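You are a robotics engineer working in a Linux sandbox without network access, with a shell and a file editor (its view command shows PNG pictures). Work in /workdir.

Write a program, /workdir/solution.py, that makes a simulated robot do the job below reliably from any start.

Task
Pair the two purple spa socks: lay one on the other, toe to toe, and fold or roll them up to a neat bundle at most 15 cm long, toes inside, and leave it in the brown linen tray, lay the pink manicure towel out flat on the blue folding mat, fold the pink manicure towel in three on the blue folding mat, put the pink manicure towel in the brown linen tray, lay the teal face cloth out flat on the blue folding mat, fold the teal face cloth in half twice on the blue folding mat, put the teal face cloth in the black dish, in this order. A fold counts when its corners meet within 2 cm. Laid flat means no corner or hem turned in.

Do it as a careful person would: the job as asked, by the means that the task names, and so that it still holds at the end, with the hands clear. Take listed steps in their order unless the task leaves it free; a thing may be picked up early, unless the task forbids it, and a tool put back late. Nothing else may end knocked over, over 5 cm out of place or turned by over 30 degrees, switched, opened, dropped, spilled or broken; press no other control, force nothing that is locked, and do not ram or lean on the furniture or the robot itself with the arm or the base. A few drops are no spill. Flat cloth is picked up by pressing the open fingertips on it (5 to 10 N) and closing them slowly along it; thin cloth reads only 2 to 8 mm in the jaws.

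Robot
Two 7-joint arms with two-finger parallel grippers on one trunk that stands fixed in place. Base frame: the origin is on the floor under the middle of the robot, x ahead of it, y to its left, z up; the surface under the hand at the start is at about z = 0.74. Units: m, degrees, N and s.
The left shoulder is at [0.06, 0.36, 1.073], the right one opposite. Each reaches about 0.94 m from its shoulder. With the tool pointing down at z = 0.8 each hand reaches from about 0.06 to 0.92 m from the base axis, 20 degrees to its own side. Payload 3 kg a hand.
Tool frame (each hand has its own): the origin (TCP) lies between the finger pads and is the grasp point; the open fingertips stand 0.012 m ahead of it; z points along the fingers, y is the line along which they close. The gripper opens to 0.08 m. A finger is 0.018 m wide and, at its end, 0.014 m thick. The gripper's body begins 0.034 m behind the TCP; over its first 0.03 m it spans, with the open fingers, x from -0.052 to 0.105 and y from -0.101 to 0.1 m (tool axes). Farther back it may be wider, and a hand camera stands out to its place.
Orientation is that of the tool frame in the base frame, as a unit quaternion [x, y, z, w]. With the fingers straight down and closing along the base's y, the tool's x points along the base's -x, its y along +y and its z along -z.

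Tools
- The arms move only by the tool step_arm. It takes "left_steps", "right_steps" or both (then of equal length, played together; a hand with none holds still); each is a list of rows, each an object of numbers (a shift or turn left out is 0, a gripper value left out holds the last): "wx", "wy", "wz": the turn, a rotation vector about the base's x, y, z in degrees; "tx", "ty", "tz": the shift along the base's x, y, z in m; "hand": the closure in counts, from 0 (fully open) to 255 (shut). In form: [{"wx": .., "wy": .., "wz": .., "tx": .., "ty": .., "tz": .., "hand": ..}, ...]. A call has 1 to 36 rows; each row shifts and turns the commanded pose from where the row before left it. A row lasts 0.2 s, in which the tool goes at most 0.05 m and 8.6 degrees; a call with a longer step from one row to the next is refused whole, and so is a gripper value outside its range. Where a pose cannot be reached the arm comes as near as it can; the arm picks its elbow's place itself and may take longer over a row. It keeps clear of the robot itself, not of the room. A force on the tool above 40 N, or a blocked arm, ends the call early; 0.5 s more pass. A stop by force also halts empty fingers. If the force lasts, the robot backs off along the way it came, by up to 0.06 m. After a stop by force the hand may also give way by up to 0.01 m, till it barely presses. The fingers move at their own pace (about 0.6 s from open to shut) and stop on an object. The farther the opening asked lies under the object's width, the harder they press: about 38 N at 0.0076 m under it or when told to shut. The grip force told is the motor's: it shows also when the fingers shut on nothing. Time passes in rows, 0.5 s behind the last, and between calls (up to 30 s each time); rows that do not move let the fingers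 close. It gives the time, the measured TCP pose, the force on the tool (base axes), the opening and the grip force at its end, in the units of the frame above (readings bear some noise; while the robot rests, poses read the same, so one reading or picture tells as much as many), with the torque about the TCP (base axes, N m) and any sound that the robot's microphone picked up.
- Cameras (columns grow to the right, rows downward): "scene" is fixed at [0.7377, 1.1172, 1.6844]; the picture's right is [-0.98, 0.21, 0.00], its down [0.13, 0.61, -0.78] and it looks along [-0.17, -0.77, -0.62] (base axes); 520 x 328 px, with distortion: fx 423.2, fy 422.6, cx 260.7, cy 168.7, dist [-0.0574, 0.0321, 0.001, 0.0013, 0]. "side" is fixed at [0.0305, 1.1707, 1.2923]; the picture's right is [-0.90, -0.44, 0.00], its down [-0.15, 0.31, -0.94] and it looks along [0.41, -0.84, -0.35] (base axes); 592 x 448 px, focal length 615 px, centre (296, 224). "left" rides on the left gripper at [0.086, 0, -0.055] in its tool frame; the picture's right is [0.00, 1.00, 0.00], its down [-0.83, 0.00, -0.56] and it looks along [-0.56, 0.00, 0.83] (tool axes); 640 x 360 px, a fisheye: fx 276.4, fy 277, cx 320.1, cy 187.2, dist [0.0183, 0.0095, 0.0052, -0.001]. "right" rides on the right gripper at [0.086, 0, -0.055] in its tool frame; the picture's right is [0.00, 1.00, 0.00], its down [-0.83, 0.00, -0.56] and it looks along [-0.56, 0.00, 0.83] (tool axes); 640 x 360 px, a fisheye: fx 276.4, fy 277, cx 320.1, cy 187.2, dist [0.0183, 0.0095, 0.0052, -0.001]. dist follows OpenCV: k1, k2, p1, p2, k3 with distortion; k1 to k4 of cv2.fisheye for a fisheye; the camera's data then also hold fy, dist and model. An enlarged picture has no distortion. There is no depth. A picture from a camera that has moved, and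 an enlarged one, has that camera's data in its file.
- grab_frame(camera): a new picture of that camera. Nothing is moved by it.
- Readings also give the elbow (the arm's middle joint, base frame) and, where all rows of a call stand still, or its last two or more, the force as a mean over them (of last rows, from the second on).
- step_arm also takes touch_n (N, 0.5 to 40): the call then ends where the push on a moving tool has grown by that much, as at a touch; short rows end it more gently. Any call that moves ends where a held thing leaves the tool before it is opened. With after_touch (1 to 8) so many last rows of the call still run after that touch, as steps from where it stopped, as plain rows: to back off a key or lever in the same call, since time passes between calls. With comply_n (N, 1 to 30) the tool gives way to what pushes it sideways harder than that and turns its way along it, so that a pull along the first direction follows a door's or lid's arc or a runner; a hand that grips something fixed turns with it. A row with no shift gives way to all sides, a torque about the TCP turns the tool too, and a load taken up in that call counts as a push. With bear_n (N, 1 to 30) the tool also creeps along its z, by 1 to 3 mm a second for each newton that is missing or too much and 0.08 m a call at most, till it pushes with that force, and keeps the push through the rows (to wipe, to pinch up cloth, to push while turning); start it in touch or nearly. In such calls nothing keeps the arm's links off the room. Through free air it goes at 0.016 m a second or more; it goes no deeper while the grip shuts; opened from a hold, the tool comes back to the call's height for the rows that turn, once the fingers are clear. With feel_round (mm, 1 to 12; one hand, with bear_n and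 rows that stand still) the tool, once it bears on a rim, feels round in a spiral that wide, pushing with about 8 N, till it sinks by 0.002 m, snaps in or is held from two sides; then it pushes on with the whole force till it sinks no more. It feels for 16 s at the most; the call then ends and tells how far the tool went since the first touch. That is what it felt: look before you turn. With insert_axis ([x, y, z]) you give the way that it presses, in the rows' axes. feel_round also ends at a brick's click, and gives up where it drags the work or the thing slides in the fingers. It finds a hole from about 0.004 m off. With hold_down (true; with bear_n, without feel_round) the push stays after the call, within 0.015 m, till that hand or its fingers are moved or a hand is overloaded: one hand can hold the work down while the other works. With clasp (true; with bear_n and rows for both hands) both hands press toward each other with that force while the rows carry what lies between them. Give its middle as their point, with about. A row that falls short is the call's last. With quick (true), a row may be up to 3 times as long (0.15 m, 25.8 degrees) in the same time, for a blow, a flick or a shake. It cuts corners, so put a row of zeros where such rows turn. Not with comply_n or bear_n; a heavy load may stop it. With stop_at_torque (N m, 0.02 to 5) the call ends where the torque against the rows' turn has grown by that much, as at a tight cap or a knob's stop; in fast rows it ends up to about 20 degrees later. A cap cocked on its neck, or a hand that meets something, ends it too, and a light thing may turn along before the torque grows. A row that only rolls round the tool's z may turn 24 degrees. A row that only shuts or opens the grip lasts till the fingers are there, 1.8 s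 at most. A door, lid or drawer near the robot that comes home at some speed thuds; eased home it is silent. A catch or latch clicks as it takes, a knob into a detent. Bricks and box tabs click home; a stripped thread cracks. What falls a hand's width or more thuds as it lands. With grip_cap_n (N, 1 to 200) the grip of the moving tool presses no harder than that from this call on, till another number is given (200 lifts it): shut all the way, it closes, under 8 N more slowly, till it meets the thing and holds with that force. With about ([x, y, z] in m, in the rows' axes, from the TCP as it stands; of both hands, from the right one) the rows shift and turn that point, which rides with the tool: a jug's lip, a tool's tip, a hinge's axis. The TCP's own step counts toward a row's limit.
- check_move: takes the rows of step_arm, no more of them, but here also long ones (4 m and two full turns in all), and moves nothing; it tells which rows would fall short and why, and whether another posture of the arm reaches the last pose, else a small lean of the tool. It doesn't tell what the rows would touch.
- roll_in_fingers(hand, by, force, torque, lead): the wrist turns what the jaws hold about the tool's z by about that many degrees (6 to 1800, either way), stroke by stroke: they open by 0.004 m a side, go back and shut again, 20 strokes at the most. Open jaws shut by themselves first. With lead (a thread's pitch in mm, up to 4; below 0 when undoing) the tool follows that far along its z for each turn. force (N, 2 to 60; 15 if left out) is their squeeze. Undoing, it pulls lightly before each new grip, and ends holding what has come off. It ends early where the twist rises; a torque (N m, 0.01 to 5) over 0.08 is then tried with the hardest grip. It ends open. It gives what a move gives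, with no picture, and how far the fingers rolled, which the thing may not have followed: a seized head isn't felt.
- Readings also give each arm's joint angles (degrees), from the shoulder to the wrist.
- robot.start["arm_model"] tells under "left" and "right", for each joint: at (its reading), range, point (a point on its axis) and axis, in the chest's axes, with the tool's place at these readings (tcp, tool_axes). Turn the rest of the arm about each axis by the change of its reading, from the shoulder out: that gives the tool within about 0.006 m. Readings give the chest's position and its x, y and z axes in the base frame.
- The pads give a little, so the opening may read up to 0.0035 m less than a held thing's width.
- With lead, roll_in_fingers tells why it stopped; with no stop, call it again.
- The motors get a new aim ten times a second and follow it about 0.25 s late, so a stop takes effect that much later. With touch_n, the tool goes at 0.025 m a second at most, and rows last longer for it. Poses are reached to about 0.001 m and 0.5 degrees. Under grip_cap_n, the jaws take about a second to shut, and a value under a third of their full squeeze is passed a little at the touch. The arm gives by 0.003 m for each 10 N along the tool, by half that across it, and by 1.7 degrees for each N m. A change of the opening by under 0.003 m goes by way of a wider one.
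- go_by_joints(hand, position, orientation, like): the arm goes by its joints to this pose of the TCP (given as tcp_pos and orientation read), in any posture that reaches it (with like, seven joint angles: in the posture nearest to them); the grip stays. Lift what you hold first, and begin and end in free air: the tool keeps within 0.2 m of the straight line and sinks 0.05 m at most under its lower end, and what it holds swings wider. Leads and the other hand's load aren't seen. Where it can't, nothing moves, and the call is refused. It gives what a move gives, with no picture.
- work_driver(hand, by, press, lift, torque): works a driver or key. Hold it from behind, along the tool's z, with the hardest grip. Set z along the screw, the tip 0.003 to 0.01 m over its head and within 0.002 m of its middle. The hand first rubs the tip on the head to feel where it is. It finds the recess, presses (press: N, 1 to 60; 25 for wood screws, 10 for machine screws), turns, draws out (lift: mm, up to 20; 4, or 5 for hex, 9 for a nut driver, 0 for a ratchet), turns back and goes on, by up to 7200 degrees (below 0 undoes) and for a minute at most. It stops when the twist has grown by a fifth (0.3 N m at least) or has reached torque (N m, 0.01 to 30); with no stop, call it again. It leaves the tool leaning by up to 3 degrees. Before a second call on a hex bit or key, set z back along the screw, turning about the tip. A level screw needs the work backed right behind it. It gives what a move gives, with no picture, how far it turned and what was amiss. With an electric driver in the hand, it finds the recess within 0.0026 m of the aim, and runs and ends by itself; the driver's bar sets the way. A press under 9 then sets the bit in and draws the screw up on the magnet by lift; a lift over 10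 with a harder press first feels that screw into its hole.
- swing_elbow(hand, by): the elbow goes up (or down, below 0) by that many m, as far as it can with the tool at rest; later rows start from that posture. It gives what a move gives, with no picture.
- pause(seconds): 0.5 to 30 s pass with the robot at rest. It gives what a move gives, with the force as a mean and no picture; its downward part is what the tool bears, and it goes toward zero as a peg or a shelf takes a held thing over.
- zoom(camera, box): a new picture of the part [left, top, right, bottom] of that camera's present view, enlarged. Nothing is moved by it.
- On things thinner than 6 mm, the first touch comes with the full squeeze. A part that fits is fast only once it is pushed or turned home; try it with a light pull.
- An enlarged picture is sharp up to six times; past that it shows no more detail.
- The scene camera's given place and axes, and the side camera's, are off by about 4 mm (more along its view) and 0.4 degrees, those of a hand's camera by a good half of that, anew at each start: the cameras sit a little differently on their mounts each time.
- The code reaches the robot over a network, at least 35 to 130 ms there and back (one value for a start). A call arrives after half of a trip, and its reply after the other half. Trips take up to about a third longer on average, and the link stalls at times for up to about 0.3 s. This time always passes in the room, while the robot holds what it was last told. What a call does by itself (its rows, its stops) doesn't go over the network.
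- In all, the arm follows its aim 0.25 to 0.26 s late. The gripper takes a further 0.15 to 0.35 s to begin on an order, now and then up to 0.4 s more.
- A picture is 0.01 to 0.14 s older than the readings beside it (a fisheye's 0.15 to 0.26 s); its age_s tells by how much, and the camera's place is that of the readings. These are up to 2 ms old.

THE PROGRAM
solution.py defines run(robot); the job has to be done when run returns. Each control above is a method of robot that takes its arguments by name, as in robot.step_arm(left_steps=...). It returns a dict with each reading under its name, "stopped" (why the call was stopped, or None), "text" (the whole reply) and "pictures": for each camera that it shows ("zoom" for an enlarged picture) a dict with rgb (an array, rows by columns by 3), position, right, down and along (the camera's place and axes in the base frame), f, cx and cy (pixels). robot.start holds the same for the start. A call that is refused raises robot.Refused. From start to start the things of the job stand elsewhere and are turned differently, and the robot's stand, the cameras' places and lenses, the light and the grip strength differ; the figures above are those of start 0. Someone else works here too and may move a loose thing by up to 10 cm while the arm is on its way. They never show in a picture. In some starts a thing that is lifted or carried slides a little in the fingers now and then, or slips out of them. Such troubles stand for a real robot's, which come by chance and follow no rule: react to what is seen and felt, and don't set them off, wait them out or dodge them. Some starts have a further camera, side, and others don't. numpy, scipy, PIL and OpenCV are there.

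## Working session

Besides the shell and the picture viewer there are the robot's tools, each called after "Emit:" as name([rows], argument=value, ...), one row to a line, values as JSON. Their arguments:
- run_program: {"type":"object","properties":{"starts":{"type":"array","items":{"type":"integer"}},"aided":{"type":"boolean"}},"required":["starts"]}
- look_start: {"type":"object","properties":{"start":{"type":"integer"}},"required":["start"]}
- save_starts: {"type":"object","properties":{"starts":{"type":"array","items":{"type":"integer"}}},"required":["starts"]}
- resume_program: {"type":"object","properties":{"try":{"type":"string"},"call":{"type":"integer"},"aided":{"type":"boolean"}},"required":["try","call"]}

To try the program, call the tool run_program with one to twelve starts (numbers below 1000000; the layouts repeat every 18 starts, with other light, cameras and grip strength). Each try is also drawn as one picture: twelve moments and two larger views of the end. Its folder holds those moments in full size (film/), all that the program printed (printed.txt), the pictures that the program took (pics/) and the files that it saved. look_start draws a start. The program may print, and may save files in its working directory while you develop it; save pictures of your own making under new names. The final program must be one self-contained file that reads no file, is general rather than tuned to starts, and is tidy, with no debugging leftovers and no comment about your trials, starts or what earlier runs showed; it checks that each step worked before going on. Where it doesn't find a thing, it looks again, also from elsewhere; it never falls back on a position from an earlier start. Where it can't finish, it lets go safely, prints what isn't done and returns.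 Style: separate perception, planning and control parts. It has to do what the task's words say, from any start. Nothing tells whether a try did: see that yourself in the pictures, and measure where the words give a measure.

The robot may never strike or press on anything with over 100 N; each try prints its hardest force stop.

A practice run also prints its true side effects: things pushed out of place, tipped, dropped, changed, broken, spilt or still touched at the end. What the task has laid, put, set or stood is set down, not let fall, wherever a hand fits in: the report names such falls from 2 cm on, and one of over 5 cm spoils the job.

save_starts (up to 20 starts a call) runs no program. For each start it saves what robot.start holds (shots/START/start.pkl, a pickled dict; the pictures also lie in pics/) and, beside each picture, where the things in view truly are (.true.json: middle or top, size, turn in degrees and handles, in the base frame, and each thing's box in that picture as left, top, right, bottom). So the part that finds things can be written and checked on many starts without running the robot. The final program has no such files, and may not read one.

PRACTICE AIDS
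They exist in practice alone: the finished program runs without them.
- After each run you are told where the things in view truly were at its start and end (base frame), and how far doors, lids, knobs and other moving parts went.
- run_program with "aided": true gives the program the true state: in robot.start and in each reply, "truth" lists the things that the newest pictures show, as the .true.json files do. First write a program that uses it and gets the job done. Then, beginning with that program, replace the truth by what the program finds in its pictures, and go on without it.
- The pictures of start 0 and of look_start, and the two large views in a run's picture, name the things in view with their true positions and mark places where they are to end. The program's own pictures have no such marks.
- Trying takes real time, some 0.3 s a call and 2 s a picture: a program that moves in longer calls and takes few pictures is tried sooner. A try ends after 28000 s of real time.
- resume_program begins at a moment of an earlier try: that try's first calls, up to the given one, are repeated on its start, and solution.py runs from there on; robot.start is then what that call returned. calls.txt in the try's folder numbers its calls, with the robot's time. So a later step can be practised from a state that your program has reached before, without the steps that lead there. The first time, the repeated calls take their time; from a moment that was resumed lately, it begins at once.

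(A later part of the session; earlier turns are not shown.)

View /tmp/judge/tray.png

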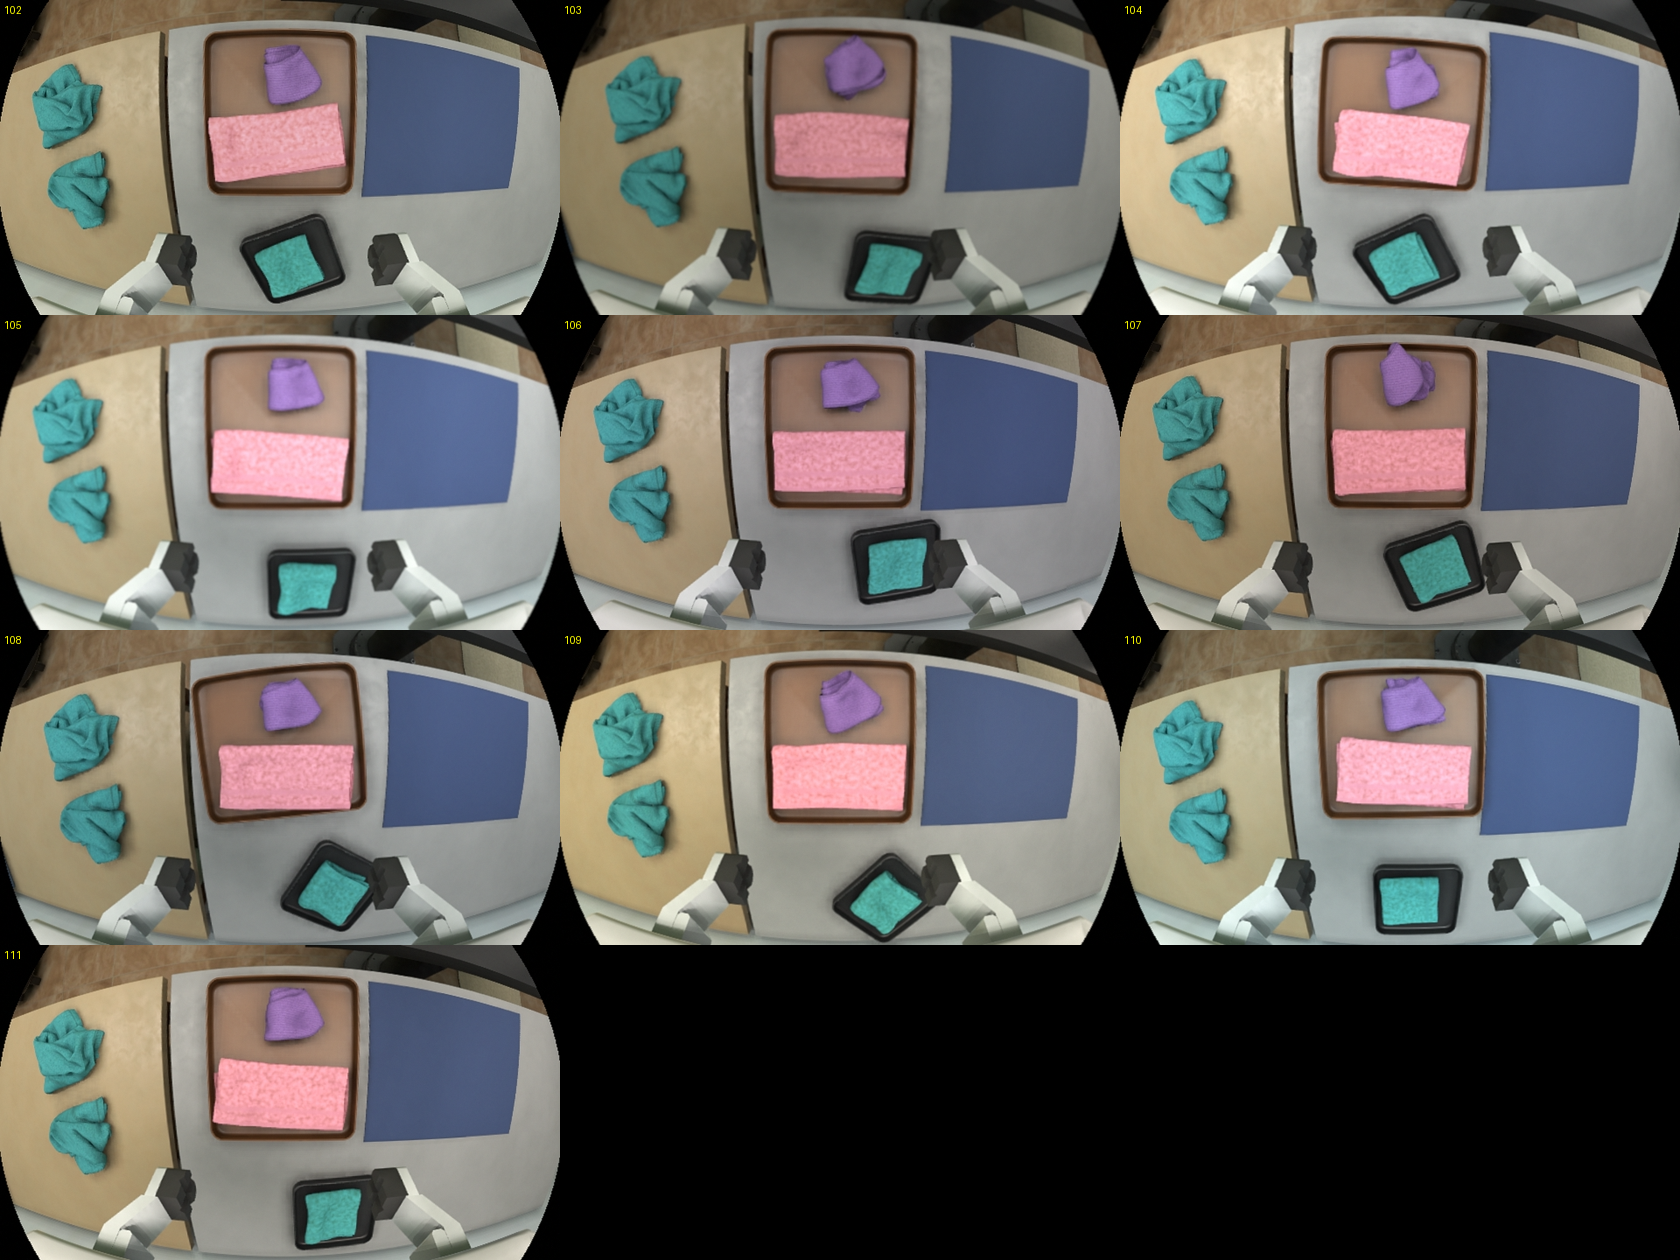

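View /tmp/judge/sockA.png

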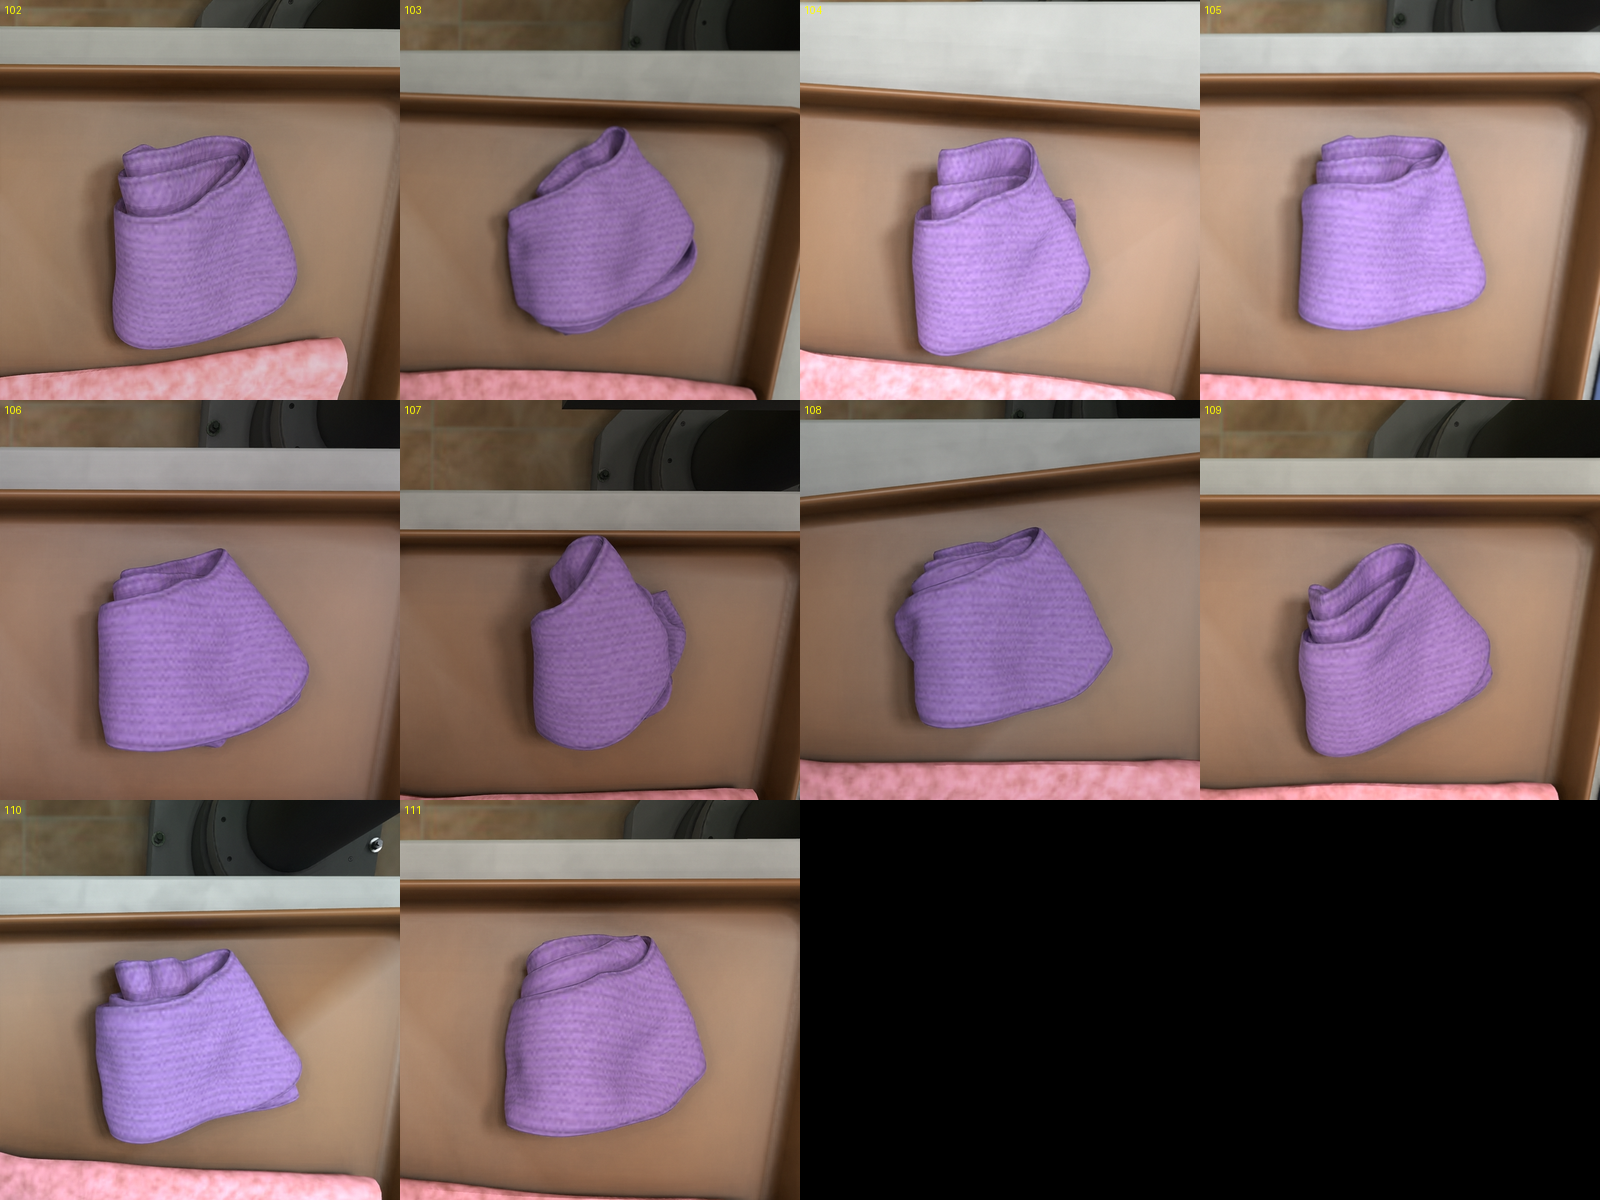

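View /tmp/judge/slant.png

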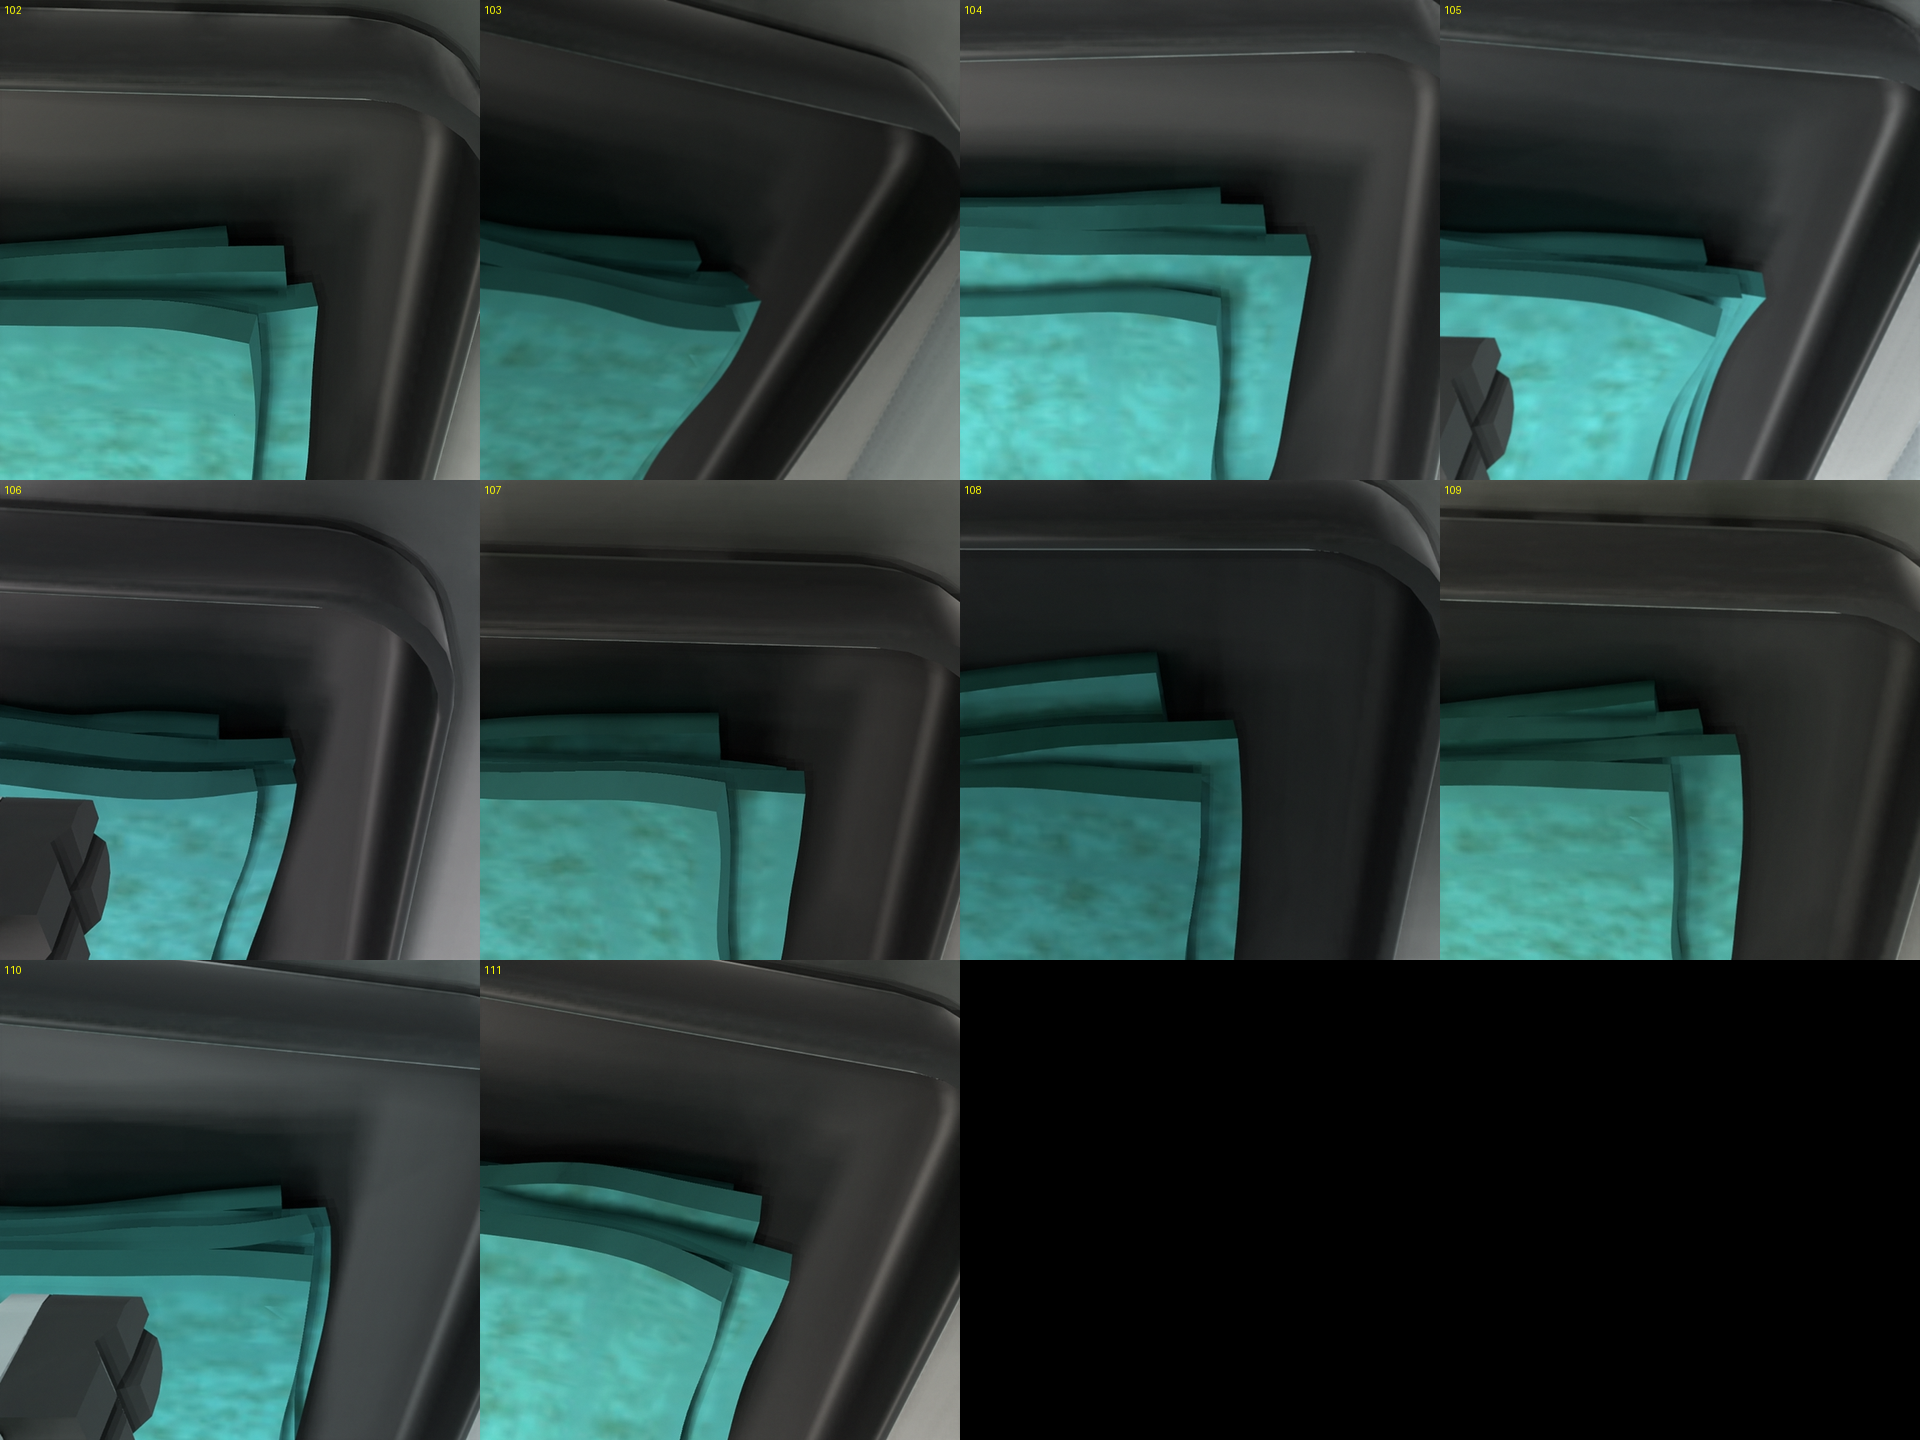

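```bash
cd /workdir; cat > /tmp/judge/n.py <<'E'
import glob,os,re
import numpy as np
from PIL import Image, ImageDraw
def last(s):
    return sorted(glob.glob(f'runs/026_start{s}/pics/*.png'),key=lambda f:int(os.path.basename(f).split('_')[0]))
def gam(im,g=0.6):
    a=np.asarray(im.convert('RGB'))/255.
    return Image.fromarray((a**g*255).astype('uint8'))
M=Image.new('RGB',(1920,1920))
for r,s in enumerate((103,107,108)):
    for c,idx in enumerate((-7,-6,-5)):
        im=gam(Image.open(last(s)[idx]))
        if idx==-5: im=im.crop((200,190,460,450)).resize((640,640),Image.LANCZOS)
        ImageDraw.Draw(im).text((4,4),str(s),fill=(255,255,0))
        M.paste(im,(c*640,r*640))
M.resize((1500,1500),Image.LANCZOS).save('/tmp/judge/faces.png')
M=Image.new('RGB',(1280,640))
for c,idx in enumerate((-3,-2)):
    M.paste(gam(Image.open(last(107)[idx]),0.8),(c*640,0))
M.save('/tmp/judge/sock107.png')
E
python3 /tmp/judge/n.py; head -30 runs/026_start107/printed.txt; ls runs/026_start107/pics | grep png | sort -n | head -50 | tr '\n' ' '
```

```text
Done: pair the two purple spa socks
  the socks are 13.5 cm long
Done: fold the socks up to a bundle
  the socks are 13.9 cm long
  the socks are 12.5 cm long
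Done: leave the bundle in the brown linen tray
Done: lay the pink manicure towel out flat
  the flap lies 0.4 cm from its place
  the flap lies 1.9 cm from its place
To be done again: lay the pink manicure towel out flat
Done: lay the pink manicure towel out flat
  the flap lies 2.3 cm from its place
To be done again: lay the pink manicure towel out flat
Done: lay the pink manicure towel out flat
  the flap lies 0.7 cm from its place
  the flap lies 0.5 cm from its place
  the corners lie 0.4 cm apart
Done: fold the pink manicure towel
  the corners lie 1.0 cm apart
Done: put the pink manicure towel in the brown linen tray
Done: lay the teal face cloth out flat
  the flap lies 0.5 cm from its place
  the flap lies 1.5 cm from its place
  the corners lie 1.4 cm apart
Done: fold the teal face cloth
  the corners lie 1.8 cm apart
Done: put the teal face cloth in the black dish
  the socks are 12.6 cm long
The job is done.
000_left.png 000_right.png 000_scene.png 000_side.png 002_right.png 004_zoom.png 007_zoom.png 009_left.png 010_zoom.png 013_zoom.png 015_left.png 018_zoom.png 020_zoom.png 022_left.png 036_zoom.png 038_zoom.png 041_left.png 052_zoom.png 054_zoom.png 056_left.png 059_zoom.png 061_zoom.png 064_left.png 074_zoom.png 077_zoom.png 079_left.png 091_zoom.png 093_zoom.png 095_zoom.png 097_zoom.png 100_right.png 102_left.png 115_zoom.png 118_zoom.png 121_right.png 124_right.png 131_right.png 138_zoom.png 140_zoom.png 144_right.png 146_zoom.png 148_zoom.png 150_zoom.png 152_zoom.png 155_zoom.png 157_zoom.png 159_left.png 173_zoom.png 175_zoom.png 178_right.png 
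```

View /tmp/judge/faces.png

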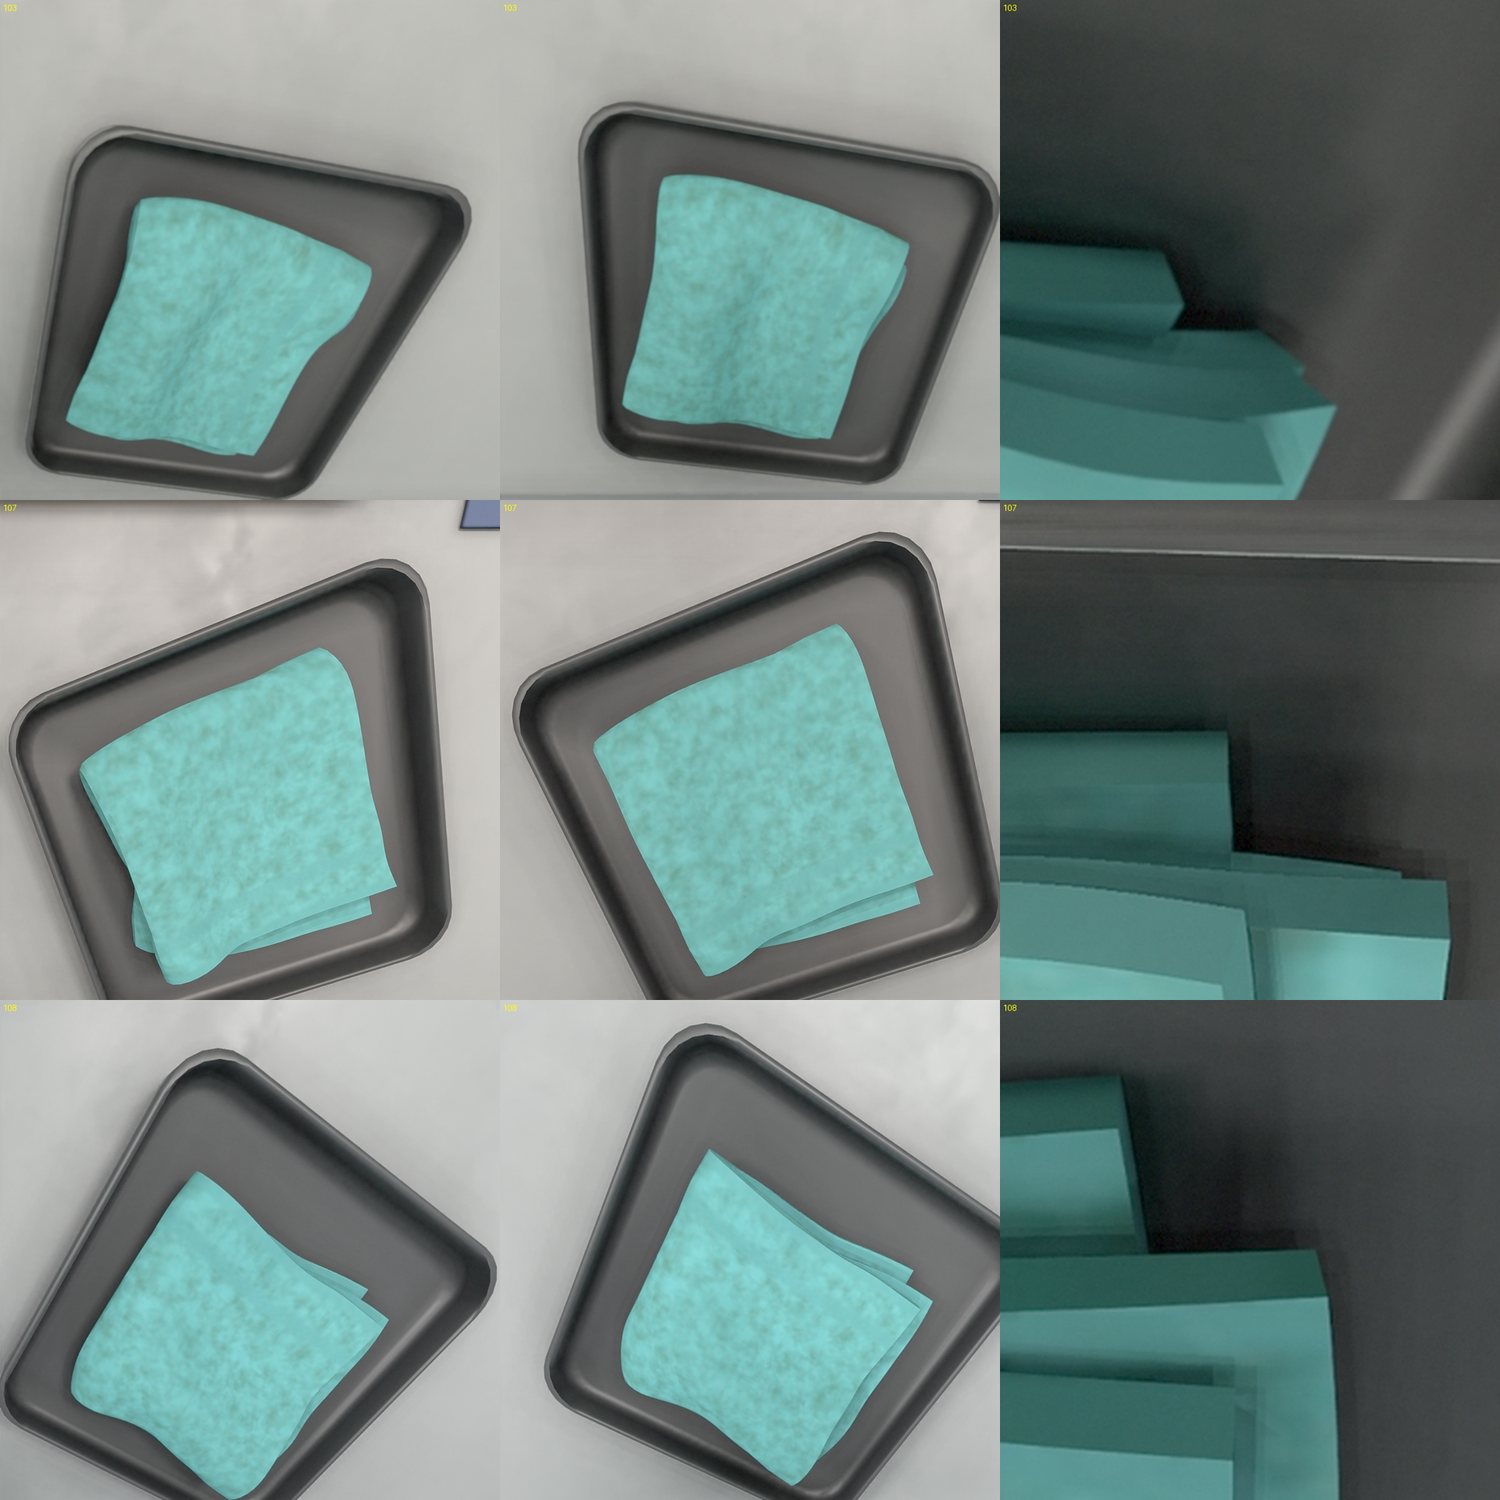

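View /tmp/judge/sock107.png

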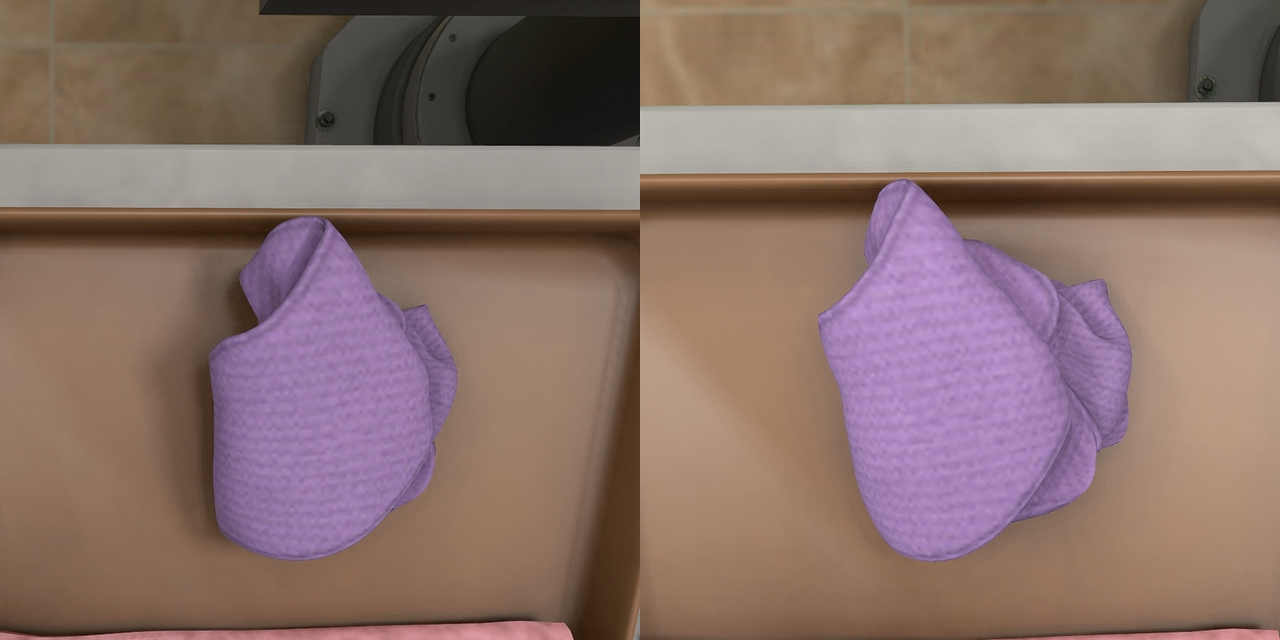

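```bash
cd /workdir; cat > /tmp/judge/o.py <<'E'
import glob,os,re,json
import numpy as np
from PIL import Image, ImageDraw
names='018 036 052 059 074 077 091 093 095 097 115 118 138 140 146 148'.split()
M=Image.new('RGB',(1600,1600))
for i,n in enumerate(names):
    im=Image.open(f'runs/026_start107/pics/{n}_zoom.png').convert('RGB').resize((400,400),Image.LANCZOS)
    ImageDraw.Draw(im).text((4,4),n,fill=(255,0,0))
    M.paste(im,((i%4)*400,(i//4)*400))
M.save('/tmp/judge/seq107.png')
def gam(im,g=0.6):
    a=np.asarray(im.convert('RGB'))/255.
    return Image.fromarray((a**g*255).astype('uint8'))
M=Image.new('RGB',(1600,1600))
for i,(n,box) in enumerate((('778',(380,300,540,460))   ,('780',(430,290,590,450)),('782',(200,210,440,450)),('762',(0,0,640,640)))):
    im=gam(Image.open(f'runs/026_start108/pics/{n}_zoom.png'),0.8).crop(box).resize((800,800),Image.BICUBIC)
    ImageDraw.Draw(im).text((4,4),n+str(box),fill=(255,255,0))
    M.paste(im,((i%2)*800,(i//2)*800))
M.save('/tmp/judge/c108.png')
print(open('runs/026_start108/pics/782_zoom.json').read())
E
python3 /tmp/judge/o.py
```

```text
{"position": [0.6769, -0.234, 0.8781], "right": [0.4913, 0.871, 0.0022], "down": [0.7194, -0.4072, 0.5627], "along": [0.4911, -0.2749, -0.8267], "f": 1199.8, "cx": 320.4, "cy": 105.0, "age_s": 0.231}
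```

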